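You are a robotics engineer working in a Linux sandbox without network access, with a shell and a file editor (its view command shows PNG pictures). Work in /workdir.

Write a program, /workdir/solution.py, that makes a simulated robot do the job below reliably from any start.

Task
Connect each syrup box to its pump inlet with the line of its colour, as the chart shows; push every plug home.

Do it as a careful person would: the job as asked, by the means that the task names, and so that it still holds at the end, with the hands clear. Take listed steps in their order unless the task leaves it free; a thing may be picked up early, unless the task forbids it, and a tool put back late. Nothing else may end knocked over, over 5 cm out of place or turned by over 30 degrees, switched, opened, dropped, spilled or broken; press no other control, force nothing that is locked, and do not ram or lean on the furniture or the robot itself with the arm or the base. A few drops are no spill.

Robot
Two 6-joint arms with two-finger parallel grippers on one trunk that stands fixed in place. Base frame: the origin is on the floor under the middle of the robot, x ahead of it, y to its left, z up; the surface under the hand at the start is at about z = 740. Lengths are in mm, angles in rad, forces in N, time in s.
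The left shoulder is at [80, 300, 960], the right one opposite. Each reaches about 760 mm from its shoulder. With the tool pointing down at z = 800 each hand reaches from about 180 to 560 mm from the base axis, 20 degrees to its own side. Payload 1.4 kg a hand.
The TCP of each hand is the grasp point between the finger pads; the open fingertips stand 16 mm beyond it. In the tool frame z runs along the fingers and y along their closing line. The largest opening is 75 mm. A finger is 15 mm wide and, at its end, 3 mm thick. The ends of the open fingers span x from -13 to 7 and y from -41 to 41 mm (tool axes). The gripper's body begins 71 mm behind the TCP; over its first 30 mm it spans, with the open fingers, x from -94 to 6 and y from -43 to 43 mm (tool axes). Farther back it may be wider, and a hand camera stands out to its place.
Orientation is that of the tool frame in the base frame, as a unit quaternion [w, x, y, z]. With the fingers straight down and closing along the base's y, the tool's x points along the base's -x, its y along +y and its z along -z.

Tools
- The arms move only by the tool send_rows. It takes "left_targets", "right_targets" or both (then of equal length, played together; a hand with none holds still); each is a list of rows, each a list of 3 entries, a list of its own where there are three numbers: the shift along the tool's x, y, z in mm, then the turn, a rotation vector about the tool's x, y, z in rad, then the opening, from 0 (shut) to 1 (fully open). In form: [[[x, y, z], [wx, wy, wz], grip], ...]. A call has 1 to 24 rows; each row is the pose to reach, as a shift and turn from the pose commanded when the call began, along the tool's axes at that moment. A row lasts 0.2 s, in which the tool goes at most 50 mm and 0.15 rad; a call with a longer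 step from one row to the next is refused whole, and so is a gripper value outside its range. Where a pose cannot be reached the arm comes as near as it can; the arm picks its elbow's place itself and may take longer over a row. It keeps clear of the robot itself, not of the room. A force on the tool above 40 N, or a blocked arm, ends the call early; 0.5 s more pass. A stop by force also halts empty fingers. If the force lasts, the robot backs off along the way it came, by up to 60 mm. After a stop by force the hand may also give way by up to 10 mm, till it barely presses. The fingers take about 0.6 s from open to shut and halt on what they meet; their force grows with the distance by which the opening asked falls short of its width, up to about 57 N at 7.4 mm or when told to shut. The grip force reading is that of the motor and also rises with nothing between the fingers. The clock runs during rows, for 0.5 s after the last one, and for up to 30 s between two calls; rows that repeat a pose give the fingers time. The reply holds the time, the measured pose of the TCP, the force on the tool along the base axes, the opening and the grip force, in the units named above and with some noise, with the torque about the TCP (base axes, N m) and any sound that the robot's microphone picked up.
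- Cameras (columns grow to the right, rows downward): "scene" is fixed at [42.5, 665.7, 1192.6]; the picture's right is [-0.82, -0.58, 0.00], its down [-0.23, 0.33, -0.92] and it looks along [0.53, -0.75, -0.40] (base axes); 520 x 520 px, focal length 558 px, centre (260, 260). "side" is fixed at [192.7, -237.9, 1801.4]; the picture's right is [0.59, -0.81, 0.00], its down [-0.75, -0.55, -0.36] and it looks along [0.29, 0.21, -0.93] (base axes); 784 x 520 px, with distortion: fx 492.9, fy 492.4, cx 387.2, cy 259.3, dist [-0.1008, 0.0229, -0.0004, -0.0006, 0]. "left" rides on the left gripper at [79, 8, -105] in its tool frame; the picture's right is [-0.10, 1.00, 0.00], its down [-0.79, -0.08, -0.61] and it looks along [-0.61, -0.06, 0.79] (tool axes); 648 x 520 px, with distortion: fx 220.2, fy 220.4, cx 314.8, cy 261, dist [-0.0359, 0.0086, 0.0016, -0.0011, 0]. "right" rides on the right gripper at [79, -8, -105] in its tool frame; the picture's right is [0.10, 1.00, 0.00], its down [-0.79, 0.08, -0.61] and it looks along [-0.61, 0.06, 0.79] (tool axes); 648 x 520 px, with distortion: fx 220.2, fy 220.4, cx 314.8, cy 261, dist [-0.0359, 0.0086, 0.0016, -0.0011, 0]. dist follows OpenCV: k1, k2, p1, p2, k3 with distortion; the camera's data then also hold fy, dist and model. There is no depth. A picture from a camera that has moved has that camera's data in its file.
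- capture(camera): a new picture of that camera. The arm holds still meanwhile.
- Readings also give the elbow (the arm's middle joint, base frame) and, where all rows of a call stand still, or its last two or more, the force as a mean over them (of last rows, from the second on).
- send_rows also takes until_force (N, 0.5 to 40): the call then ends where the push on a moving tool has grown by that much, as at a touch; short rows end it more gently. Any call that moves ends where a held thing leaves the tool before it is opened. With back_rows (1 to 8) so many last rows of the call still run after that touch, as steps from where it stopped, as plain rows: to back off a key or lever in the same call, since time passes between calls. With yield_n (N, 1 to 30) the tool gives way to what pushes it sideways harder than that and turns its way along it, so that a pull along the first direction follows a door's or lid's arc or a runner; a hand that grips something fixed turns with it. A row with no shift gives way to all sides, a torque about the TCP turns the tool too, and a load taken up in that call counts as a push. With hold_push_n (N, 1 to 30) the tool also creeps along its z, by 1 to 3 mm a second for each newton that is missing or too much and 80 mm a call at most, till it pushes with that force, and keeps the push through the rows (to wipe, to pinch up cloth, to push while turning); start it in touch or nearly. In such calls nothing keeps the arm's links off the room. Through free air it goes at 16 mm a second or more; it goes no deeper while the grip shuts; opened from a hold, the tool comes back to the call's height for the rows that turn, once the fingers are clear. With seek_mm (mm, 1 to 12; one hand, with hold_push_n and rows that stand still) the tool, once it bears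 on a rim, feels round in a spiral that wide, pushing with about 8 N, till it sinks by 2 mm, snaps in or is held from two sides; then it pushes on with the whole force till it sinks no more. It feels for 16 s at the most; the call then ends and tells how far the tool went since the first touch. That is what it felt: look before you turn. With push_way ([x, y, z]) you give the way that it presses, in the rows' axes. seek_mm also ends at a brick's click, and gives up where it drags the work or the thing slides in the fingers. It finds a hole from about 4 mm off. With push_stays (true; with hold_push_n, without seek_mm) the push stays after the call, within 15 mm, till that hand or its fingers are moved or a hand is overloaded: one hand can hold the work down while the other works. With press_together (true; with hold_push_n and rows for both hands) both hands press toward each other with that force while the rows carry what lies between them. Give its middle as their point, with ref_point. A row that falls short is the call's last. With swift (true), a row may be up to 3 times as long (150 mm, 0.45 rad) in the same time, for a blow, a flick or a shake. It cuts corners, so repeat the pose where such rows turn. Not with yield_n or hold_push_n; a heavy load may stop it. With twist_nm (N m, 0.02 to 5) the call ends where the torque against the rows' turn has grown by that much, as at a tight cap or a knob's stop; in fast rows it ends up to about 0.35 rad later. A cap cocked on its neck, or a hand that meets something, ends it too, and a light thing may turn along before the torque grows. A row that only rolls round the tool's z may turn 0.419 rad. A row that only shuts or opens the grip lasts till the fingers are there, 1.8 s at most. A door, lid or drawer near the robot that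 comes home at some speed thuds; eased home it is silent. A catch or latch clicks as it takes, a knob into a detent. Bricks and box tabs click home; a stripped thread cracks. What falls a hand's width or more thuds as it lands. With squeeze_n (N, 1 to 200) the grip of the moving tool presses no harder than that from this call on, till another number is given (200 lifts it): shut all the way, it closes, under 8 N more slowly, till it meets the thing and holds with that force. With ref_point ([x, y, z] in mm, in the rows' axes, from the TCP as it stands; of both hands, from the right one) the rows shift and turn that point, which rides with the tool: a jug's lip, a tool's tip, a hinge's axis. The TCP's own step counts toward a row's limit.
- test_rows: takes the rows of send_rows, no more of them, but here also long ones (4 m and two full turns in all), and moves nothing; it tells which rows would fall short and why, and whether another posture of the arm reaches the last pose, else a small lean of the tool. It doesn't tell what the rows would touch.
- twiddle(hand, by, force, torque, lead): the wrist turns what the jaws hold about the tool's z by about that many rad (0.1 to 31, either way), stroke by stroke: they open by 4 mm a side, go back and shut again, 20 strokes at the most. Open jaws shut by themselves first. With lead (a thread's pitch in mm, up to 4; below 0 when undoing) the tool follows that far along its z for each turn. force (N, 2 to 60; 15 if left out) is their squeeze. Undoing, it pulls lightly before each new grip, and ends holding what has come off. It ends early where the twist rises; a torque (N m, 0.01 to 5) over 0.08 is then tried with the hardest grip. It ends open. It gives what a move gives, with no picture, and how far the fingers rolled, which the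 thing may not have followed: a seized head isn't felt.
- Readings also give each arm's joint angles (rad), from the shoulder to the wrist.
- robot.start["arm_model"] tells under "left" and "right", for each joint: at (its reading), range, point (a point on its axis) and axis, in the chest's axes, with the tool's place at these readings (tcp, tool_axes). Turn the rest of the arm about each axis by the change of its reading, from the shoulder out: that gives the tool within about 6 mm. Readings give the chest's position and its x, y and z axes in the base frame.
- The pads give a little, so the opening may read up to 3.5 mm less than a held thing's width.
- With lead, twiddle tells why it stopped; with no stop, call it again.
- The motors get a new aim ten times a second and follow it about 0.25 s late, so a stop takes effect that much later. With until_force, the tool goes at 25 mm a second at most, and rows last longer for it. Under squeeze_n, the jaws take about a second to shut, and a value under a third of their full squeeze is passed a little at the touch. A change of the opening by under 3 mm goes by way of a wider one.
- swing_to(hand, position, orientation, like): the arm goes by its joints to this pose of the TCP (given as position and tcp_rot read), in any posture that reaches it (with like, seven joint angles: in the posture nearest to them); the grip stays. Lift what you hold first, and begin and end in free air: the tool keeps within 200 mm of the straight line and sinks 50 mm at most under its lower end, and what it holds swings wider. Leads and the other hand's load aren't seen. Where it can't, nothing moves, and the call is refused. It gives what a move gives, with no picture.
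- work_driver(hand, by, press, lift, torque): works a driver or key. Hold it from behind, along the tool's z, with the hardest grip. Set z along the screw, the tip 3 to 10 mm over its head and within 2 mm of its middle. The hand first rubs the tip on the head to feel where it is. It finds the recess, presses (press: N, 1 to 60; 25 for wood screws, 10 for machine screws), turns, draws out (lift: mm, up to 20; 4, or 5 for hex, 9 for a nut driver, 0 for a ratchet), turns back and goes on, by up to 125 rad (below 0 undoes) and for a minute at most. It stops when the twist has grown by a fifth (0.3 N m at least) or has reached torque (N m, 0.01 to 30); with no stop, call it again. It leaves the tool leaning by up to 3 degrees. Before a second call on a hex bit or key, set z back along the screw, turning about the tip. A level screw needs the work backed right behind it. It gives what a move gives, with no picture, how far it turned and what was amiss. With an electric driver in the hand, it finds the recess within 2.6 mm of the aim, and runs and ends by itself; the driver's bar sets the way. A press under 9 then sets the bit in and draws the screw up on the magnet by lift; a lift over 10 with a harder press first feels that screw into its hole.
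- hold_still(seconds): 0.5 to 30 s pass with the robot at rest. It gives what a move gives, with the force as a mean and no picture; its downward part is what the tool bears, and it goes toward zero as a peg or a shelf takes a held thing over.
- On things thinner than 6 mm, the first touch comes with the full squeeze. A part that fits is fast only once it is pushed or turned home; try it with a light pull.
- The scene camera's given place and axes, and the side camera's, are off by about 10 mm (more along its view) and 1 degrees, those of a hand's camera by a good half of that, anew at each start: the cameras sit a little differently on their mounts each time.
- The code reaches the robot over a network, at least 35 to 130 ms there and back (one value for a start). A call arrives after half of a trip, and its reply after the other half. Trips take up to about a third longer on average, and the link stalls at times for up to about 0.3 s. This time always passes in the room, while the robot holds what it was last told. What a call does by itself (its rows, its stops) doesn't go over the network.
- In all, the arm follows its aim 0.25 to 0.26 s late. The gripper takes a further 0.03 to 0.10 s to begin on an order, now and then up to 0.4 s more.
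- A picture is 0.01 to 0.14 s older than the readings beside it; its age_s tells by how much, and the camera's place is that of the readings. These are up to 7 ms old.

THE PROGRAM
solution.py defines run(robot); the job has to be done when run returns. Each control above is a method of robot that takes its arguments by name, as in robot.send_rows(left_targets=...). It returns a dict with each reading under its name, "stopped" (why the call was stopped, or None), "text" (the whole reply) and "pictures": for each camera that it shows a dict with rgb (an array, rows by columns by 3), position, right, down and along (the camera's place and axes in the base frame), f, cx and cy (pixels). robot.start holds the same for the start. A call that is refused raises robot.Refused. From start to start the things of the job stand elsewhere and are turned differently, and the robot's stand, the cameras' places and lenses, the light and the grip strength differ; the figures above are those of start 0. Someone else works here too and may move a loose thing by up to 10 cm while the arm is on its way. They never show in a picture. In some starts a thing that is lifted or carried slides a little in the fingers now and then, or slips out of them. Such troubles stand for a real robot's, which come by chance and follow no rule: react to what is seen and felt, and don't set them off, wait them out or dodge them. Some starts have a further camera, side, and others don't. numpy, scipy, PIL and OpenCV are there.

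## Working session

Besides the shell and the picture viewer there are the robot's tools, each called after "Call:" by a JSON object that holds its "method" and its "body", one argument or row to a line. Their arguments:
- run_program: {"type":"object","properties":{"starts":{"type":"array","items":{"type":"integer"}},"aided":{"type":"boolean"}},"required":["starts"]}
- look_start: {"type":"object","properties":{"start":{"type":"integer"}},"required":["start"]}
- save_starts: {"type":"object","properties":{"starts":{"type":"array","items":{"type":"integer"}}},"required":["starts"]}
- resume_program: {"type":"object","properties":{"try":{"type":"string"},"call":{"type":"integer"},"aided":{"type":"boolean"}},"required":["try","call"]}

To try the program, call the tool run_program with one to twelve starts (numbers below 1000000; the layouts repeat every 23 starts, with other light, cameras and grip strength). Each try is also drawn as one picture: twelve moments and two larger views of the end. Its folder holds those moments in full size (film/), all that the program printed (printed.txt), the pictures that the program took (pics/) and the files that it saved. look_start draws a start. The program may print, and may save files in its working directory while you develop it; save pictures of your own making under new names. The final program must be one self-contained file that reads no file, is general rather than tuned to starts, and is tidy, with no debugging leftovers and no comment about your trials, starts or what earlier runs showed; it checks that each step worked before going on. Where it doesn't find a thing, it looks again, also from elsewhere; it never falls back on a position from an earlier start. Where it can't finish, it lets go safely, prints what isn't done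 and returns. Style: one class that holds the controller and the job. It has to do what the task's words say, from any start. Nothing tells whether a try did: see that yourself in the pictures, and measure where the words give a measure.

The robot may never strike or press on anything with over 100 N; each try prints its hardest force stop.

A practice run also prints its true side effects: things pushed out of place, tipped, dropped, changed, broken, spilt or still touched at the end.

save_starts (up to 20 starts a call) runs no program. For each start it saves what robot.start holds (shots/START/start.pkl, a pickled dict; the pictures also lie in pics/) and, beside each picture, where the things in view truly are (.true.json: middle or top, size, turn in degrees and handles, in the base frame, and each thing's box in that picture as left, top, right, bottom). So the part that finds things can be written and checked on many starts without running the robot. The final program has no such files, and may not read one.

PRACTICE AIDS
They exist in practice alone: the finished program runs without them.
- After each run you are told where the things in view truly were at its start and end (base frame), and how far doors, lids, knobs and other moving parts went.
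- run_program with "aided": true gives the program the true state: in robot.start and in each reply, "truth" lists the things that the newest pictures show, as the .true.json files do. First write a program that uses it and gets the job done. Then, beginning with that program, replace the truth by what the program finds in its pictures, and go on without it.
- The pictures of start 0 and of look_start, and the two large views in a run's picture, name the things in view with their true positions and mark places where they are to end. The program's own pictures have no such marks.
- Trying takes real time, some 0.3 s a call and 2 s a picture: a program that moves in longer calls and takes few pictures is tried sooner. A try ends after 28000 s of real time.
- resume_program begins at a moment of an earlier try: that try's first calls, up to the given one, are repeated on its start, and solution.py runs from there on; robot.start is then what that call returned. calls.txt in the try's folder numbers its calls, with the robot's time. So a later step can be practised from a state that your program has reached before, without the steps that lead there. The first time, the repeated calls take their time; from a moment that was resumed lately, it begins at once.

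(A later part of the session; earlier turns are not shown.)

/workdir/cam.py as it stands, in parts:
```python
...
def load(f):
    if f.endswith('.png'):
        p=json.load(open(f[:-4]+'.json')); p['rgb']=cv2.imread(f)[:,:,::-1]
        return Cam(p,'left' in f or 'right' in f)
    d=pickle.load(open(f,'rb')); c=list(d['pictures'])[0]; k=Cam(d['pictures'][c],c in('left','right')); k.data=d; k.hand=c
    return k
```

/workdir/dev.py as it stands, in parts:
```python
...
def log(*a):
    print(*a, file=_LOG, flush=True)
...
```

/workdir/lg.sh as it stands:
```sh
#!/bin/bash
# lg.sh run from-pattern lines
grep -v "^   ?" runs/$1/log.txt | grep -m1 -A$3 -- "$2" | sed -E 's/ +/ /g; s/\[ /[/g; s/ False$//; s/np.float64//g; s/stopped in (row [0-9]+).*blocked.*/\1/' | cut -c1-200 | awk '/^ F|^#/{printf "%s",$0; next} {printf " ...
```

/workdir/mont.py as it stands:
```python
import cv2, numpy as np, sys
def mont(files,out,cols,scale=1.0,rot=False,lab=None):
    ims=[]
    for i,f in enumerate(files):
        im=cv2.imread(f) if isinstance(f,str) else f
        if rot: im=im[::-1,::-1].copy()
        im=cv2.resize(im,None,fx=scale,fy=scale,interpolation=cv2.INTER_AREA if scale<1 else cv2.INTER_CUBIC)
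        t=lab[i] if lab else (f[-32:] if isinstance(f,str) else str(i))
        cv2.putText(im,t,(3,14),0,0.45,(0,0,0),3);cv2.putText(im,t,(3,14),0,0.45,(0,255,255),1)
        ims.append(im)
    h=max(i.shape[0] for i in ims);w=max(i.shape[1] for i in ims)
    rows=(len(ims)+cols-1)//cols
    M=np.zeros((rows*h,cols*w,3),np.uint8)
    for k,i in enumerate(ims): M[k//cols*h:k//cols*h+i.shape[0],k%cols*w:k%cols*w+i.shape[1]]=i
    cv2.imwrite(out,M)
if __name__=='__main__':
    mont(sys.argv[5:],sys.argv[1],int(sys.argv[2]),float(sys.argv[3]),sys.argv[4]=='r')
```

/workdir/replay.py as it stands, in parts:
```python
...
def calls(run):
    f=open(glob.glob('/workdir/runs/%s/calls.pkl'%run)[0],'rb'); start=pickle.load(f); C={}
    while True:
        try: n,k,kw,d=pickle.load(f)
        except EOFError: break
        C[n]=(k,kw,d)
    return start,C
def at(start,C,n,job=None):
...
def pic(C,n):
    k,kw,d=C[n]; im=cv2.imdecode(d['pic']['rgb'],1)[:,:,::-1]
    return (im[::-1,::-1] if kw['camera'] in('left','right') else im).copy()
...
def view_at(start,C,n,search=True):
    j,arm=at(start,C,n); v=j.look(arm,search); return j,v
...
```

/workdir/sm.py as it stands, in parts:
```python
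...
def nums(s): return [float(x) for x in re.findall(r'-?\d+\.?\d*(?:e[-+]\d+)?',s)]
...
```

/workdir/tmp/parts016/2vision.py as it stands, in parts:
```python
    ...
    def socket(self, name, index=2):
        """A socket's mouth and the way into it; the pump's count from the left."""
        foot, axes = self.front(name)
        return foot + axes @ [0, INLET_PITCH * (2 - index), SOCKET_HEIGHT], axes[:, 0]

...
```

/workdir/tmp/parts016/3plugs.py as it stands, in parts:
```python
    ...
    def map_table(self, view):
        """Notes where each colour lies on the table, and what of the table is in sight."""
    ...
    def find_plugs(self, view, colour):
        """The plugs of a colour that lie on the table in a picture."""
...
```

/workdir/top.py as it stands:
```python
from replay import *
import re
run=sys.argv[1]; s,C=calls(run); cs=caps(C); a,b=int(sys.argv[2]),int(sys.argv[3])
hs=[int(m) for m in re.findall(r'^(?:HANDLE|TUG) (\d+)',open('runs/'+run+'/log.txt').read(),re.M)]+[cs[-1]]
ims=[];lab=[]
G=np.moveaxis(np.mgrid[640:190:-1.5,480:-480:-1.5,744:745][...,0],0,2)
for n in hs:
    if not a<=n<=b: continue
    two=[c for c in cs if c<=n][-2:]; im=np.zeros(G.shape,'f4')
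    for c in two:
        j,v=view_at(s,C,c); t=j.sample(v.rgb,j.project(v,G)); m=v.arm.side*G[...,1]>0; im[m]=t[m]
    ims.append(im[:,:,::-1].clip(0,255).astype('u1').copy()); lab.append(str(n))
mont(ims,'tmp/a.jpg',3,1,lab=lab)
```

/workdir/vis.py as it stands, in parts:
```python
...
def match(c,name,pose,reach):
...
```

View /workdir/tmp/a.jpg

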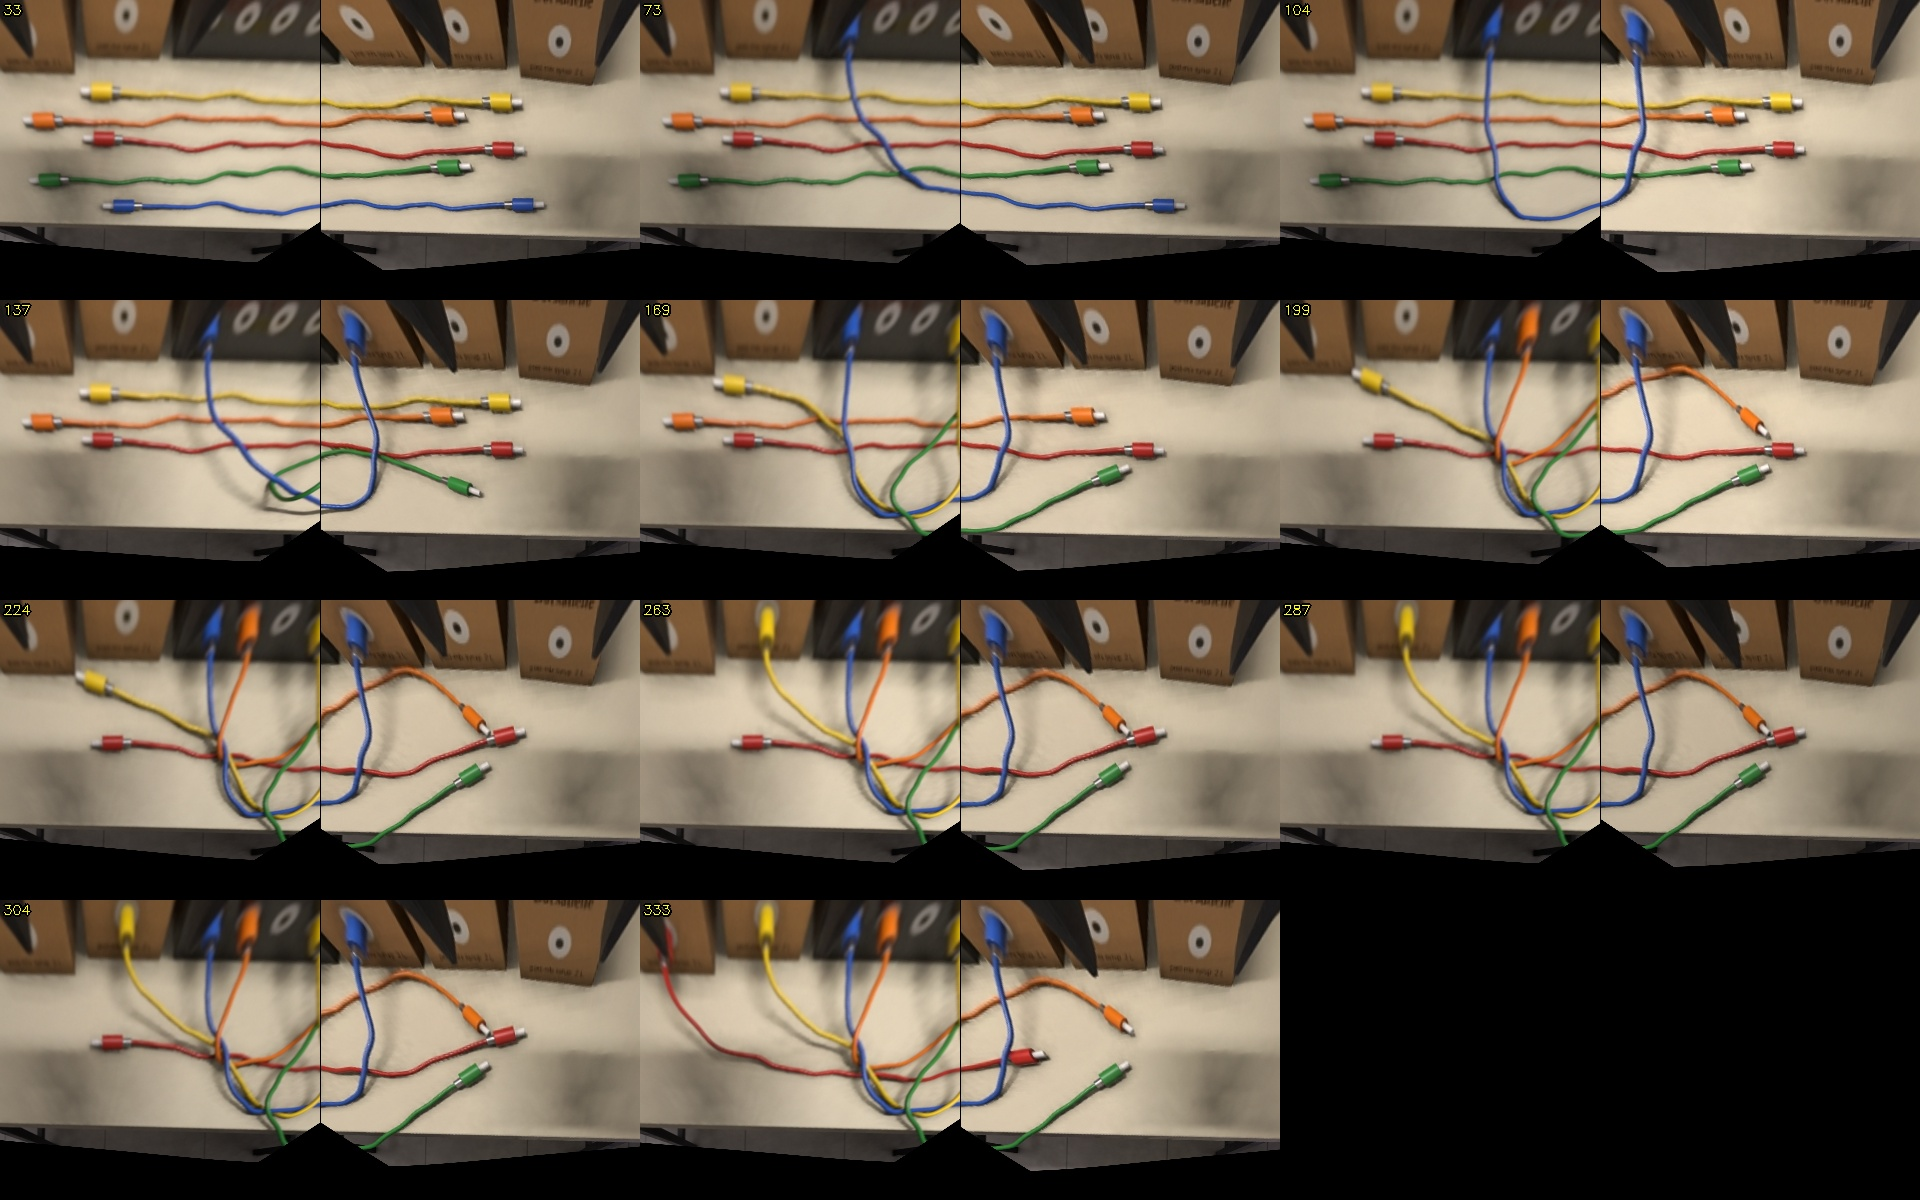

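```bash
cd /workdir && cat > /tmp/a.py <<'E'
from replay import *
ims=[];lab=[]
for run,ns in (('016_start26',(395,)),('016_start27',(451,456,464,466,485)),('016_start23',(403,496,503))):
    s,C=calls(run)
    for n in ns:
        ims.append(pic(C,n)[120:]); lab.append(run[9:]+' %d'%n)
        j,v=view_at(s,C,n,False); j.map_table(v)
        col={'26':'orange','27':'red','23':'green'}[run[9:]]
        print(run,n,[(p.centre.round(),round(p.quality,2),round(p.fit,2)) for p in j.find_plugs(v,col)])
mont(ims,'tmp/a.jpg',3,0.9,lab=lab)
E
python3 /tmp/a.py; grep -B3 -E "^HANDLE (453|461|482)|^TUG 471" runs/016_start27/log.txt | grep -E "\? red|HANDLE|TUG" | cut -c1-130;  grep -B3 -E "^HANDLE (393)" runs/016_start26/log.txt | cut -c1-130; ./lg.sh 016_start13 "HANDLE 488" 10
```

```text
016_start26 395 []
016_start27 451 [(array([378., -46., 749.]), np.float64(0.59), np.float64(0.17)), (array([327.,  63., 749.]), np.float64(0.88), np.float64(0.5))]
016_start27 456 [(array([358.,  20., 749.]), np.float64(0.69), np.float64(0.12)), (array([325.,  61., 749.]), np.float64(0.65), np.float64(0.15))]
016_start27 464 [(array([353.,  20., 749.]), np.float64(0.58), np.float64(0.08)), (array([327.,  61., 749.]), np.float64(0.89), np.float64(0.25)), (array([401.,  45., 749.]), np.float64(0.69), np.float64(0.31)), (array([448.,  58., 749.]), np.float64(0.77), np.float64(0.19)), (array([262., -66., 749.]), np.float64(0.53), np.float64(0.02)), (array([282., -32., 749.]), np.float64(0.58), np.float64(0.02))]
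016_start27 466 [(array([356.,   5., 749.]), np.float64(0.61), np.float64(0.1))]
016_start27 485 [(array([358.,   1., 749.]), np.float64(0.64), np.float64(0.06))]
016_start23 403 []
016_start23 496 []
016_start23 503 []
   ? red red [327.  63. 749.] 124 0.88 ('right', 1, 25) lean0 sk0 o33 relay 3.5
HANDLE 453 616.8 red red ('right', 1, 25) lean0 sk0 o33 relay 3.5
   ? red red [326.  63. 749.] 124 0.87 ('right', 1, 40) lean0 sk0 o33 relay 3.8
HANDLE 461 633.7 red red ('right', 1, 40) lean0 sk0 o33 relay 3.8
   ? red red [326.  62. 749.] 124 0.84 None
TUG 471 red [326.39  62.18 748.89] [322.  -8. 740.] [ 34.94 -69.31   0.  ] left
   ? red red [327.  62. 749.] 124 0.84 ('right', 1, 10) lean0 sk0 o33 relay 3.8
HANDLE 482 674.3 red red ('right', 1, 10) lean0 sk0 o33 relay 3.8
   F 20.5 [16.12  1.3   0.22] [-2.2, 0.7, 1.4] True
   ? red red [379.  39. 749.] 109 1.39 ('right', 1, 25) lean0 sk0 o33 relay 3.5
   ? orange orange [ 440. -443.  749.] -110 1.34 ('right', 1, 40) lean10 sk0 o33 direct 0.3
HANDLE 393 569.9 orange orange ('right', 1, 40) lean10 sk0 o33 direct 0.3

HANDLE 488 687.0 yellow yellow ('left', 1, 40) lean0 sk-26 o39 direct 0.9
 look_for 490 [(array([0.54, -0.91, -0.07]), 109, (1.28), (0.56))]
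 look_for 492 [(array([-2.15, 5.07, 0.18]), 109, (1.13), (0.29))]
 look_for 494 [(array([2.39, -5.3 , -0.16]), 109, (1.27), (0.54))]
 PICK FAILED
HANDLE 499 705.5 yellow yellow ('left', 1, -5) lean0 sk0 o33 relay 3.6
 look_for 501 [(array([-0.71, 3.25, 0.01]), 108, (1.11), (0.25))]
 look_for 503 [(array([1.97, -3.92, -0.18]), 109, (1.27), (0.54))]
 look_for 505 [(array([-3.09, 6.81, 0.18]), 108, (1.12), (0.27))]
 PICK FAILED
TUG 510 yellow [379.18 243.03 748.9 ] [404. 172. 740.] [-1.43 -65.62 -0. ] left
```

View /workdir/tmp/a.jpg

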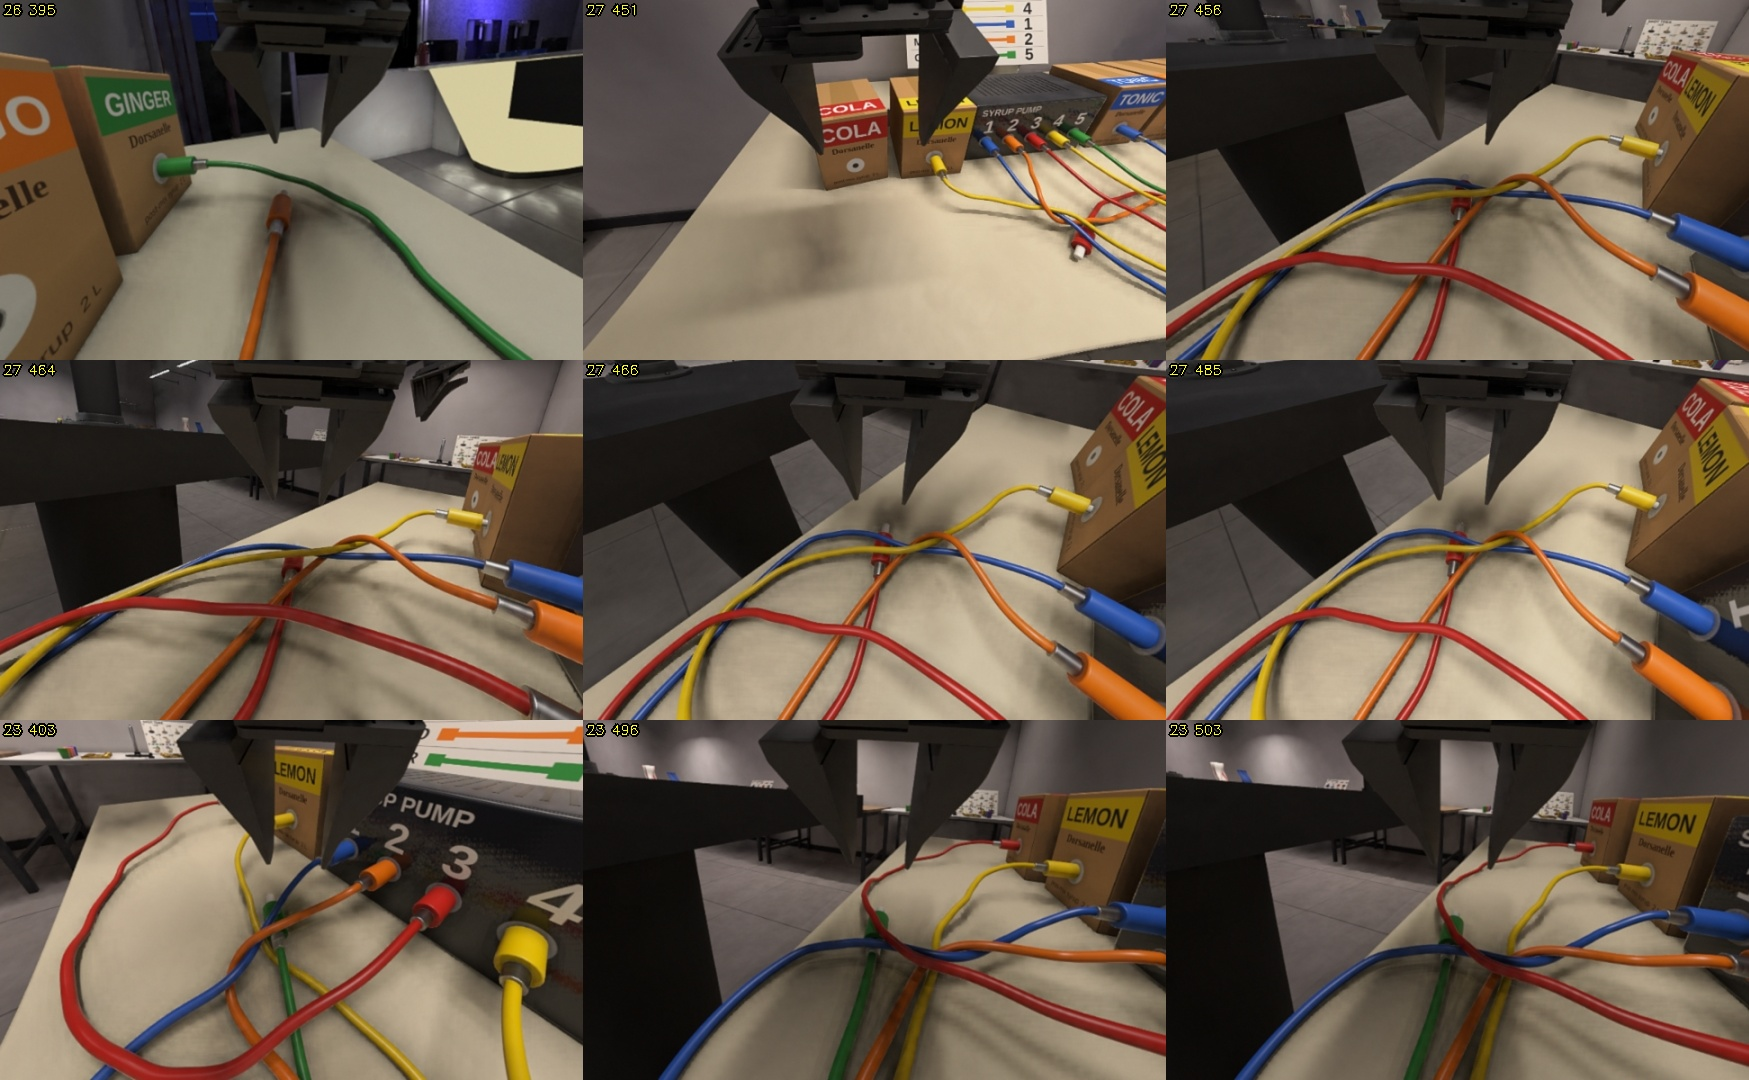

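```bash
cd /workdir && python3 top.py 016_start27 90 380
```

```text
(no output)
```

View /workdir/tmp/a.jpg

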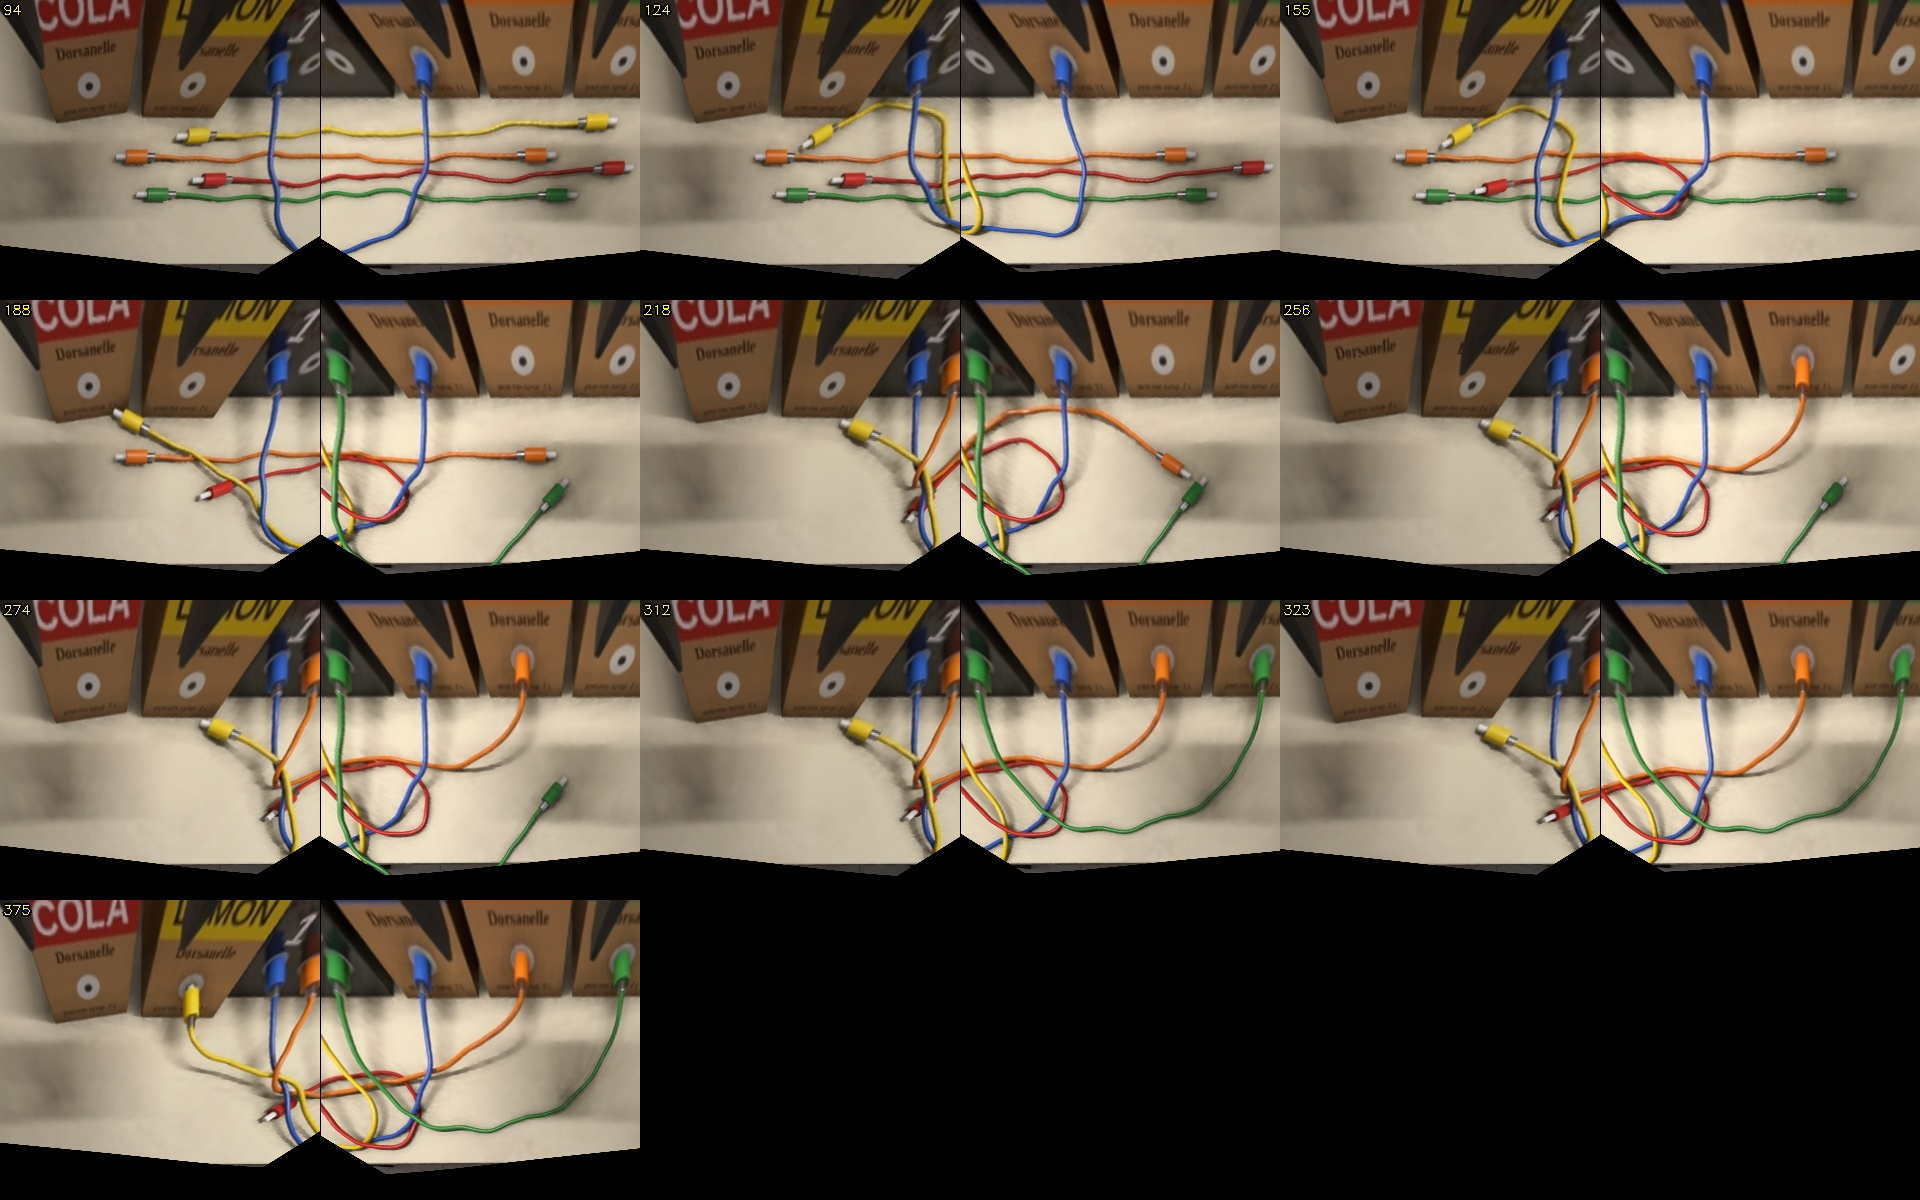

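```bash
cd /workdir && cat > /tmp/a.py <<'E'
import json,glob,re,numpy as np
for d in sorted(glob.glob('shots/*'),key=lambda s:int(s.split('/')[1])):
    if int(d.split('/')[1])>22: continue
    T={}
    for f in glob.glob(d+'/pics/*.true.json')+glob.glob(d+'/*.true.json'):
        J=json.load(open(f))
        for t in (J if isinstance(J,list) else J.get('things',[])):
            if 'box' in t['name'] or 'pump' in t['name']: T[t['name'][:5]]=(t['centre'][0],t['centre'][1],t.get('yaw'))
    print(d[6:],' '.join('%d,%d,%d'%(v[0],v[1],v[2]+90) for k,v in sorted(T.items(),key=lambda kv:-kv[1][1])))
for f in sorted(glob.glob('runs/01[56]*/log.txt')):
    for l in open(f):
        m=re.match(r' look_for (\d+) \[\(array\(\[([^\]]*)\]',l)
        if m and np.linalg.norm([float(x) for x in m[2].split(',')])>12: print(f,l[:170].strip())
E
python3 /tmp/a.py
```

```text
0 600,290,0
1 617,-295,-1
2 605,343,4
3 620,-38,0
4 541,353,9
5 570,-185,0
6 570,-135,0
7 561,-299,-10
8 570,-235,0
9 620,-185,0
10 548,289,-1
11 570,-185,0
12 570,-235,0
13 570,-185,0
14 620,-235,0
15 570,112,0
16 620,112,0
17 620,112,0
18 570,-185,0
19 620,-435,0
runs/015_start10/log.txt look_for 35 [(array([-7.48, 16.83,  0.35]), 88, np.float64(1.38), np.float64(0.85))]
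runs/015_start14/log.txt look_for 168 [(array([ 3.52, 25.85,  0.06]), 90, np.float64(1.3), np.float64(0.67))]
runs/015_start14/log.txt look_for 384 [(array([ -6.1 , -26.51,  -0.2 ]), 79, np.float64(1.22), np.float64(0.5))]
runs/015_start15/log.txt look_for 64 [(array([ -5.52, -11.01,   0.03]), -97, np.float64(1.38), np.float64(0.85))]
runs/015_start2/log.txt look_for 97 [(array([-6.82, 17.16,  0.44]), 90, np.float64(1.4), np.float64(0.83))]
runs/015_start8/log.txt look_for 341 [(array([ -4.02, -16.79,   0.16]), 113, np.float64(1.2), np.float64(0.42))]
runs/016_start11/log.txt look_for 339 [(array([  6.8 , -78.  ,   0.09]), -141, np.float64(1.09), np.float64(0.5)), (array([ 44.74, -58.51,   0.01]), 18, np.float64(1.05), np.float64(0.25))]
runs/016_start11/log.txt look_for 496 [(array([-26.76,  74.89,  -0.17]), -152, np.float64(0.77), np.float64(0.31))]
runs/016_start11/log.txt look_for 498 [(array([41.65, -2.13,  0.08]), 26, np.float64(0.87), np.float64(0.48))]
runs/016_start11/log.txt look_for 508 [(array([-13.28, -67.97,   0.06]), -153, np.float64(1.09), np.float64(0.27)), (array([ 26.94, -47.9 ,  -0.04]), 16, np.float64(0.98), np.float64(0.15))]
runs/016_start11/log.txt look_for 539 [(array([-42.41, 103.16,  -0.19]), -154, np.float64(0.79), np.float64(0.21))]
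runs/016_start11/log.txt look_for 541 [(array([ 60.48, -28.33,   0.27]), -122, np.float64(0.76), np.float64(0.43))]
runs/016_start23/log.txt look_for 411 [(array([ 1.58, 22.04,  0.01]), 68, np.float64(0.78), np.float64(0.23))]
runs/016_start33/log.txt look_for 35 [(array([-7.45, 16.83,  0.49]), 88, np.float64(1.36), np.float64(0.79))]
```

```bash
cd /workdir && for f in runs/01[356]*/log.txt; do echo -n "${f:5:12} "; grep -m1 '^\[\[' $f | sed 's/\.0//g; s/ //g'; done
```

```text
013_start0/l [[522,290,0],[542,160,-0],[542,-235,0],[542,-360,0],[542,-485,0],[542,-38,-0]]
013_start1/l [[527,487,1],[529,362,1],[535,-33,1],[537,-158,1],[535,-292,-0],[532,165,1]]
013_start3/l [[516,284,5],[558,153,-1],[554,-242,-1],[552,-366,-1],[544,-498,-8],[556,-44,-1]]
013_start4/l [[466,341,9],[466,211,-1],[495,-186,0],[495,-311,0],[496,-436,1],[495,12,0]]
015_start1/l [[528,487,1],[530,362,1],[535,-33,1],[537,-158,1],[536,-291,-0],[532,165,1]]{'red':np.int64(2),'yellow':np.int64(3),'blue':np.int64(0),'orange':np.int64(1),'green':np.int64(4)}
015_start10/ [[485,280,-2],[504,148,-1],[496,-246,-2],[493,-371,-1],[490,-497,-1],[500,-49,-1]]{'red':np.int64(2),'yellow':np.int64(3),'blue':np.int64(0),'orange':np.int64(1),'green':np.int64(4)}
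015_start14/ [[555,313,3],[558,161,1],[563,-233,1],[564,-358,1],[550,-493,1],[560,-36,1]]{'red':np.int64(2),'yellow':np.int64(3),'blue':np.int64(0),'orange':np.int64(1),'green':np.int64(4)}
015_start15/ [[511,427,-1],[508,302,-1],[500,-93,-1],[497,-218,-1],[480,-347,-1],[504,104,-1]]{'red':np.int64(2),'yellow':np.int64(3),'blue':np.int64(0),'orange':np.int64(1),'green':np.int64(4)}
015_start16/ [[527,455,3],[536,326,2],[549,-68,2],[553,-193,2],[540,-323,2],[543,130,2]]{'red':np.int64(2),'yellow':np.int64(3),'blue':np.int64(0),'orange':np.int64(1),'green':np.int64(4)}
015_start19/ [[540,330,4],[554,199,-0],[556,-197,-1],[553,-322,-1],[551,-447,-1],[560,0,-1]]{'red':np.int64(2),'yellow':np.int64(3),'blue':np.int64(0),'orange':np.int64(1),'green':np.int64(4)}
015_start2/l [[538,338,4],[553,210,-0],[553,-185,-0],[553,-310,-0],[526,-437,-4],[553,13,0]]{'red':np.int64(2),'yellow':np.int64(3),'blue':np.int64(0),'orange':np.int64(1),'green':np.int64(4)}
015_start5/l [[476,340,1],[500,209,0],[500,-185,0],[500,-310,0],[501,-436,1],[500,12,0]]{'red':np.int64(2),'yellow':np.int64(3),'blue':np.int64(0),'orange':np.int64(1),'green':np.int64(4)}
015_start6/l [[496,374,-1],[493,249,-1],[485,-146,-1],[483,-271,-1],[480,-396,-1],[489,51,-1]]{'red':np.int64(2),'yellow':np.int64(3),'blue':np.int64(0),'orange':np.int64(1),'green':np.int64(4)}
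015_start7/l [[495,488,1],[495,362,0],[497,-33,0],[497,-158,-0],[490,-285,-9],[496,165,0]]{'red':np.int64(2),'yellow':np.int64(3),'blue':np.int64(0),'orange':np.int64(1),'green':np.int64(4)}
015_start8/l [[496,300,2],[500,174,2],[513,-220,2],[517,-345,2],[497,-473,2],[506,-23,2]]{'red':np.int64(2),'yellow':np.int64(3),'blue':np.int64(0),'orange':np.int64(1),'green':np.int64(4)}
015_start9/l [[523,341,15],[540,215,1],[544,-180,1],[545,-305,1],[547,-430,1],[542,17,1]]{'red':np.int64(2),'yellow':np.int64(3),'blue':np.int64(0),'orange':np.int64(1),'green':np.int64(4)}
016_start11/ [[464,336,5],[483,207,-1],[479,-187,-0],[478,-312,-0],[477,-438,0],[481,10,-1]]{'red':np.int64(2),'yellow':np.int64(3),'blue':np.int64(0),'orange':np.int64(1),'green':np.int64(4)}
016_start12/ [[479,304,5],[494,175,2],[507,-220,2],[510,-345,2],[514,-471,2],[500,-23,2]]{'red':np.int64(2),'yellow':np.int64(3),'blue':np.int64(0),'orange':np.int64(1),'green':np.int64(4)}
016_start13/ [[491,331,-1],[489,206,-1],[484,-189,-0],[482,-313,-1],[481,-439,-0],[486,9,-1]]{'red':np.int64(2),'yellow':np.int64(3),'blue':np.int64(0),'orange':np.int64(1),'green':np.int64(4)}
016_start17/ [[533,424,-1],[554,296,-2],[544,-99,-2],[541,-224,-2],[521,-354,-6],[549,98,-1]]{'red':np.int64(2),'yellow':np.int64(3),'blue':np.int64(0),'orange':np.int64(1),'green':np.int64(4)}
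016_start18/ [[478,328,0],[483,199,-1],[473,-196,-1],[470,-321,-1],[454,-455,-12],[478,1,-1]]{'red':np.int64(2),'yellow':np.int64(3),'blue':np.int64(0),'orange':np.int64(1),'green':np.int64(4)}
016_start20/ [[526,440,11],[552,311,0],[553,-84,1],[553,-209,0],[528,-337,-0],[552,113,0]]{'red':np.int64(2),'yellow':np.int64(3),'blue':np.int64(0),'orange':np.int64(1),'green':np.int64(4)}
016_start21/ [[489,389,1],[490,264,0],[493,-131,1],[495,-257,1],[479,-387,-4],[491,66,1]]{'red':np.int64(2),'yellow':np.int64(3),'blue':np.int64(0),'orange':np.int64(1),'green':np.int64(4)}
016_start22/ [[498,491,1],[498,360,-0],[497,-35,-0],[496,-160,-0],[493,-294,-1],[497,162,-0]]{'red':np.int64(2),'yellow':np.int64(3),'blue':np.int64(0),'orange':np.int64(1),'green':np.int64(4)}
016_start23/ [[521,291,0],[541,161,0],[542,-234,-0],[542,-359,0],[543,-484,1],[542,-37,0]]{'red':np.int64(2),'yellow':np.int64(3),'blue':np.int64(0),'orange':np.int64(1),'green':np.int64(4)}
016_start26/ [[520,279,4],[561,148,-1],[552,-246,-2],[549,-371,-1],[541,-503,-9],[556,-49,-1]]{'red':np.int64(2),'yellow':np.int64(3),'blue':np.int64(0),'orange':np.int64(1),'green':np.int64(4)}
016_start27/ [[466,342,9],[466,211,-1],[495,-185,0],[495,-310,0],[496,-436,1],[494,12,0]]{'red':np.int64(2),'yellow':np.int64(3),'blue':np.int64(0),'orange':np.int64(1),'green':np.int64(4)}
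016_start33/ [[481,282,-2],[501,151,-1],[494,-244,-1],[492,-369,-1],[490,-495,-1],[498,-47,-1]]{'red':np.int64(2),'yellow':np.int64(3),'blue':np.int64(0),'orange':np.int64(1),'green':np.int64(4)}
```

```bash
cd /workdir && ./lg.sh 016_start26 "HANDLE 416" 45 | tail -4;  ./lg.sh 016_start13 "HANDLE 278" 60 | sed -n '12,14p'; ./lg.sh 016_start33 "HANDLE 398" 50 | sed -n '8,20p'; ./lg.sh 016_start27 "HANDLE 521" 40 | tail -4
```

```text
 gap 5 480 True [-6.11 -0.31 1.43] [-6.66 -1.69 -10.02 15.69 -8.6 5.7 ]
 hold 480 [0. -1.5 7. ] -5.25 0.74
 peck 481 [0. 1.6] [3.67 -0.61 -1.63]
 peck 482 [0. 1.6] [1.88 0.06 -2.03] F 3.0 [0.3 -1.56 -1.09] [-5.0, 1.4, 1.4] F 6.5 [1.13 -1.36 -0.63] [-5.7, 1.3, 0.2] F 10.0 [2.49 -0.21 0.58] [-6.9, 1.6, -1.9]
 peck 299 [-0.55 -0.6 ] [-5.58 -0.86 -7.62] F 3.0 [0.07 1.44 -7.64] [0.3, -0.4, -0.6] F 6.5 [0.96 1.68 -6.6 ] [-2.4, -0.3, 0.3] F 10.0 [1.81 1.14 -5.93] [-6.8, -0.5, -0.8]
 peck 305 [0.46 4.1 ] [-5.79 -1.11 -2.95] F 3.0 [5.81 3. 1.55] [2.1, -0.9, -1.7] F 3.0 [5.87 3.5 1.9 ] [-2.7, -1.9, -1.5] F 6.5 [6.69 3.31 2.79] [-4.6, -1.2, -2.1] F 10.0 [7.84 3.12 3.83] [-7.2, -1.4, -1.8]
 peck 311 [3.36 1.6 ] [-4.64 1.48 -5.16] F 3.0 [5.99 6.08 -0.05] [1.7, -1.3, -0.6] F 3.0 [7.05 6.79 0.81] [-2.0, -1.5, -1.0] F 6.5 [11.05 6.62 4.68] [-5.6, -1.1, -0.8] F 6.5 [11.26 6.63 4.29] [-8.5, -1.7, 0.9] F 10.0 [12.12 6.28 5.05] [-10.2, -1.9, 0.0] F 13.5 [12.97 5.61 6.06] [-13.7, -2.0, -1.1]#318 STOPPED row 1 F 17.0 [10.18 5.18 2.82] [-0.5, -1.6, 0.1]#322 STOPPED row 1 F 20.5 [10.74 4.44 3.65] [-0.7, -0.1, -0.6]#325 STOPPED row 1 F 24.0 [10.81 4.46 3.23] [-0.6, -0.6, 0.3] F -2.5 [-23.33 11.72 -21.35] [0.3, -1.6, -0.7]
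 gap 11 410 True [-14.83 0.61 2.38] [-0.5 2.24 -2.73 -4.28 -3.39 2.85]
 gap 5 412 True [-5.58 0.14 1.62] [-0.91 -0.55 3.98 -11.79 -2.85 2.04]
 hold 412 [0. 0.3 -0.25] 1.0 0.8
 peck 413 [0. 1.6] [3.81 1.79 2.57]
 peck 414 [0. 1.6] [2.36 2.03 -1.01] F 3.0 [4.05 0.75 1.09] [-0.6, 2.4, 4.4] F 3.0 [4.43 0.4 1.17] [-6.8, -4.3, -0.5] F 6.5 [7.22 0.06 1.72] [-6.8, 0.2, 0.3] F 10.0 [7.22 0.06 1.72] [-6.8, 0.2, 0.3] F 13.5 [7.22 0.06 1.72] [-6.8, 0.2, 0.3] F 17.0 [7.22 0.06 1.72] [-6.8, 0.2, 0.3] F 20.5 [7.22 0.06 1.72] [-6.8, 0.2, 0.3] F 24.0 [7.22 0.06 1.72] [-6.8, 0.2, 0.3] F -2.5 [0.86 4.14 1.38] [2.8, 4.0, 1.9]
 INSERT FAILED 422
HANDLE 428 639.0 yellow yellow push_home
 at 0.875 [-6.83 -2.01 -2.73] F 3.0 [4.61 1.25 -3.77] [-7.7, 2.0, 4.2] F 6.5 [5.43 1.47 -3.22] [-10.5, 1.7, 3.0] F 10.0 [6.65 1.61 -2.38] [-12.9, 1.7, 1.6] F 13.5 [9.47 1.63 -1.65] [-16.3, 2.1, 3.0] F 17.0 [12.77 2.19 -1.36] [-22.2, 3.4, 5.2] F 20.5 [14.64 2.61 -0.86] [-27.6, 1.7, 5.7]#439 STOPPED row 1 F 24.0 [8.9 1.13 -3.54] [-1.9, 0.5, 2.7]
HANDLE 448 663.2 yellow yellow push_home
 at 0.9166666666666666 [-7.91 -1.51 -0.67] F 3.0 [9.9 0.8 3.19] [-7.1, 0.5, 1.2] F 6.5 [11.57 0.99 3.82] [-10.0, 0.1, 1.0] F 10.0 [13.28 1.61 4.33] [-13.4, 0.0, 0.3]#456 ~ heard: snap F 13.5 [19.19 2.15 5.14] [-14.8, -0.9, -0.4] True
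HANDLE 465 684.5 red red ('left', 1, 40) lean10 sk-26 o39 direct 1.2
 look_for 467 [(array([-1.06, 0.25, -0.44]), 88, (1.44), (0.92))]
 clasp 470 ('left', 1, 40) lean10 sk-26 o39 direct 1.2 -3.0 [-1.69 -1.2 3.52] width 16.4
 peck 535 [0. 1.6] [0.54 1.42 -0.83] F 3.0 [0.95 0.92 0.18] [-3.3, 1.2, -0.4] F 6.5 [1.88 1.54 1.17] [-4.7, -0.9, -1.9] F 10.0 [3.89 1.5 1.88] [-8.7, -0.2, -3.6]
 peck 541 [-1.01 -0.6 ] [-2.3 0.9 -1.86] F 3.0 [0.79 0.8 -1.62] [-5.8, -0.5, 5.5] F 6.5 [1.53 0.65 -0.64] [-8.3, -0.5, 4.5] F 10.0 [8.13 0.89 1.64] [-6.9, -0.5, -3.1] F 10.0 [11.06 0.95 1.31] [-10.2, -1.2, -0.5] F 13.5 [13.24 1.23 1.91] [-16.5, -2.0, 0.3]#547 STOPPED row 1#547 ~ heard: snap F 17.0 [14.69 0.38 -0.45] [0.0, 0.3, 1.0] True
 DONE 551
END 798.4 [('yellow', 'yellow')]
```

```bash
cd /workdir && grep -v "^   ?" runs/016_start26/log.txt | awk '/HANDLE 416/,/HANDLE 467/' | grep -E "^   F|peck" | sed -E 's/ +/ /g; s/False//' | tr '\n' ';'; echo; cat > /tmp/a.py <<'E'
from replay import *
s,C=calls('016_start33')
j,_=at(s,C,412)
for n in range(413,423):
    k,kw,d=C[n]
    if k!='capture': print(n,d['right_position'],d['right_joint angles'])
print(j.arms['right'].limits, j.socket('yellow'))
E
python3 /tmp/a.py
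```

```text
 peck 431 [0. 1.6] [ 0.57 0.06 -0.46]; F 3.0 [0.95 0.51 0.44] [-4.2, -2.0, 1.1] ; F 6.5 [2.05 0.61 0.97] [-6.0, -1.2, -1.7] ; F 10.0 [3.95 0.66 1.61] [-6.8, -2.8, -3.5] ; peck 437 [-0.06 -0.6 ] [ 1.69 0.03 -0.6 ]; F 3.0 [0.63 0.44 0.35] [-6.8, -1.8, 4.2] ; F 6.5 [4.64 0.68 1.19] [-7.3, -2.4, 0.7] ; F 6.5 [5.82 0.35 1.19] [-11.5, -1.5, 2.3] ; F 10.0 [7.36 0.7 1.77] [-13.1, -0.8, 0.7] ; F 13.5 [ 9.98 -0.3 0.08] [-1.8, -0.1, 0.6] ; F 17.0 [20.98 -2.11 0.6 ] [0.4, -0.6, -0.3] ; F 17.0 [32.55 -1.9 2.35] [-0.8, -0.3, 0.3] ; F 17.0 [44.45 -2.17 3.55] [0.1, -0.8, -1.0] ; F 17.0 [47.44 -1.56 3.48] [-1.8, -0.8, 1.3] ; F 20.5 [49.67 -1.71 3.34] [-2.3, 1.0, 1.4] True;
413 [453.6, 165.3, 802.6] [0.955, 1.319, 0.0, 0.49, 0.874, 2.087, 0.902]
414 [456.0, 165.8, 797.9] [0.951, 1.365, 0.0, 0.415, 0.908, 2.087, 0.899]
415 [460.0, 164.8, 798.9] [0.948, 1.356, 0.0, 0.433, 0.887, 2.093, 0.897]
416 [460.4, 164.4, 799.1] [0.946, 1.354, 0.0, 0.436, 0.887, 2.091, 0.895]
417 [463.2, 164.1, 799.6] [0.941, 1.379, 0.0, 0.387, 0.908, 2.091, 0.895]
418 [458.8, 162.6, 793.8] [0.944, 1.363, 0.0, 0.435, 0.894, 2.087, 0.895]
419 [456.8, 167.8, 799.4] [0.953, 1.344, 0.0, 0.457, 0.871, 2.086, 0.897]
420 [457.0, 167.5, 799.3] [0.953, 1.344, 0.0, 0.456, 0.874, 2.089, 0.895]
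421 [458.2, 169.1, 802.5] [0.953, 1.349, 0.0, 0.435, 0.88, 2.089, 0.895]
422 [441.7, 162.2, 820.8] [0.97, 1.272, 0.0, 0.506, 0.937, 2.098, 0.915]
[[-2.58 -1.54  0.03 -1.54  0.03 -2.06]
 [ 3.02  2.06  3.05  1.54  3.11  2.06]] (array([502.79, 146.8 , 785.  ]), array([ 1.  , -0.03,  0.  ]))
```

```bash
cd /workdir && cat > /tmp/a.py <<'E'
import glob,numpy as np
from sm import nums
np.set_printoptions(precision=1, suppress=True, linewidth=220)
R=[]
for f in sorted(glob.glob('runs/016*/log.txt')):
    first=True
    for l in open(f):
        t=l.split()
        if not t: continue
        if t[0]=='gap': first=True
        if t[0]=='peck':
            n=nums(l); R.append([int(f.split('start')[1].split('/')[0]),n[0],first,n[3],n[4]-n[1],n[5]-n[2],0,0]); first=False; d1=None
        if t[0]=='F' and R:
            n=nums(l)
            if d1 is None: d1=n[1]
            if 0<n[0]<11 and d1!='x': R[-1][6]=max(R[-1][6],n[1]-d1)
            if t[-1]=='True': R[-1][7]=1
        if t[0]=='HANDLE': d1='x'
R=np.array(R)
for f in (1,0):
    m=R[:,2]==f; print(f,m.sum(),(R[m,6]>3.1).mean()); print(np.percentile(R[m,3:6],[2,10,25,50,75,90,98],axis=0).T)
print(R[(R[:,3]<-2.5)|(np.abs(R[:,5]+2)>2.5)|(np.abs(R[:,4])>3)])
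print(np.histogram(R[:,6],np.arange(0,12,0.5))[0])
E
python3 /tmp/a.py
```

```text
1 136 0.6176470588235294
[[-3.9 -1.5  0.3  1.9  2.7  3.3  3.7]
 [-1.4 -0.6 -0.2  0.2  0.6  1.8  3.1]
 [-7.2 -3.2 -2.5 -2.  -1.6 -1.3 -0.1]]
0 98 0.4489795918367347
[[-4.7 -2.  -0.1  0.4  1.8  2.7  3.8]
 [-2.3 -1.4 -0.4  0.2  1.1  2.9  4. ]
 [-7.4 -6.5 -4.3 -1.9 -0.6  0.3  2.2]]
[[ 11.  378.    1.   -6.    2.2  -8.4   0.5   0. ]
 [ 11.  390.    0.   -0.8   3.8  -1.2   0.7   0. ]
 [ 11.  396.    0.   -0.    3.6  -2.    0.9   0. ]
 [ 11.  402.    0.    0.7   3.7  -1.4   2.    0. ]
 [ 11.  426.    0.   -3.6   1.1  -6.6   0.8   0. ]
 [ 11.  469.    1.   -2.9   1.5  -5.6   0.8   0. ]
 [ 12.  231.    1.   -3.8   0.3  -7.4   1.6   0. ]
 [ 13.  205.    0.    0.7  -0.2   1.4   3.9   1. ]
 [ 13.  299.    0.   -5.6  -0.3  -7.    1.7   0. ]
 [ 13.  305.    0.   -5.8  -1.6  -7.    2.    0. ]
 [ 13.  311.    0.   -4.6  -1.9  -6.8   6.1   0. ]
 [ 13.  402.    0.   -0.7  -0.2   1.1   1.    0. ]
 [ 13.  408.    0.   -2.8  -0.8   0.2   0.9   0. ]
 [ 13.  414.    0.   -0.3  -1.1   2.3   0.9   0. ]
 [ 13.  420.    0.    0.2  -0.8   3.1   1.9   0. ]
 [ 17.  501.    1.   -4.5  -1.1  -7.6   1.6   0. ]
 [ 17.  507.    0.    0.   -0.6  -4.9   2.2   0. ]
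 [ 17.  513.    0.    1.5  -0.2  -4.7   1.8   0. ]
 [ 18.  217.    0.   -2.8   0.5  -1.9   2.3   0. ]
 [ 18.  223.    0.    1.    0.8  -4.9   4.6   0. ]
 [ 20.  115.    0.   -0.2  -0.5  -7.3   2.4   0. ]
 [ 20.  120.    0.    0.2  -1.4  -9.1   2.5   0. ]
 [ 20.  130.    0.   -0.2  -2.2  -9.3   2.1   0. ]
 [ 20.  147.    0.    1.5   0.7   0.9  11.    1. ]
 [ 20.  453.    1.   -3.6  -2.   -3.1   2.5   0. ]
 [ 20.  459.    0.   -0.3  -2.3  -4.5   2.3   0. ]
 [ 21.  175.    1.    1.8  -0.9   2.9   1.9   0. ]
 [ 21.  180.    0.    0.1  -1.4   2.2  11.    1. ]
 [ 21.  377.    0.   -1.9   1.2  -5.6   1.6   0. ]
 [ 23.  348.    1.   -3.2   2.   -3.   10.1   1. ]
 [ 23.  537.    1.   -1.5   3.1  -3.    2.1   0. ]
 [ 23.  543.    0.    0.7   5.3  -1.4   2.2   0. ]
 [ 23.  599.    1.   -0.8   3.2  -2.    4.    0. ]
 [ 23.  625.    1.   -0.6   3.3  -3.9   2.9   0. ]
 [ 23.  632.    0.   -2.2   3.4  -4.8   4.4   0. ]
 [ 23.  658.    1.   -2.7   1.8  -5.    3.9   0. ]
 [ 23.  684.    1.   -3.    3.5  -3.7   5.    0. ]
 [ 23.  711.    1.   -3.4   2.9  -4.1   2.9   0. ]
 [ 23.  769.    0.   -3.    3.1  -4.6   5.    0. ]
 [ 26.  294.    0.   -2.7   1.   -3.5   2.4   0. ]
 [ 26.  493.    0.   -0.7  -0.1  -6.1   2.4   0. ]
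 [ 26.  515.    1.   -1.4   0.3  -4.9   2.1   0. ]
 [ 26.  533.    0.   -1.6  -0.9  -6.8   3.8   1. ]
 [ 27.  340.    1.   -4.3   0.9  -7.1   2.    0. ]
 [ 27.  346.    0.   -0.1   1.1  -4.8   1.8   0. ]
 [ 33.   60.    0.   -0.1  -0.6  -5.3   2.9   0. ]
 [ 33.   70.    0.   -0.    0.4  -7.3   2.3   0. ]
 [ 33.   80.    1.   -0.2  -1.4  -5.7   2.4   0. ]
 [ 33.   90.    0.    0.2  -2.3  -6.7   2.4   0. ]
 [ 33.  100.    0.   -0.1  -1.   -6.5   2.4   0. ]
 [ 33.  135.    0.    1.6  -0.    0.7   4.7   1. ]
 [ 33.  413.    1.    3.8   1.8   1.    0.    0. ]
 [ 33.  487.    0.   -1.1   4.   -4.8   1.7   0. ]
 [ 33.  499.    0.   -1.5   3.9  -4.8   2.    0. ]
 [ 33.  505.    0.    3.5   3.9  -2.2   0.    0. ]
 [ 33.  506.    0.    1.    4.4  -1.6   3.5   1. ]]
[20 11  2 19 38 13 10 20 11  9  2  1  3  1  1  5  6 12 18 10  7  6  6]
```

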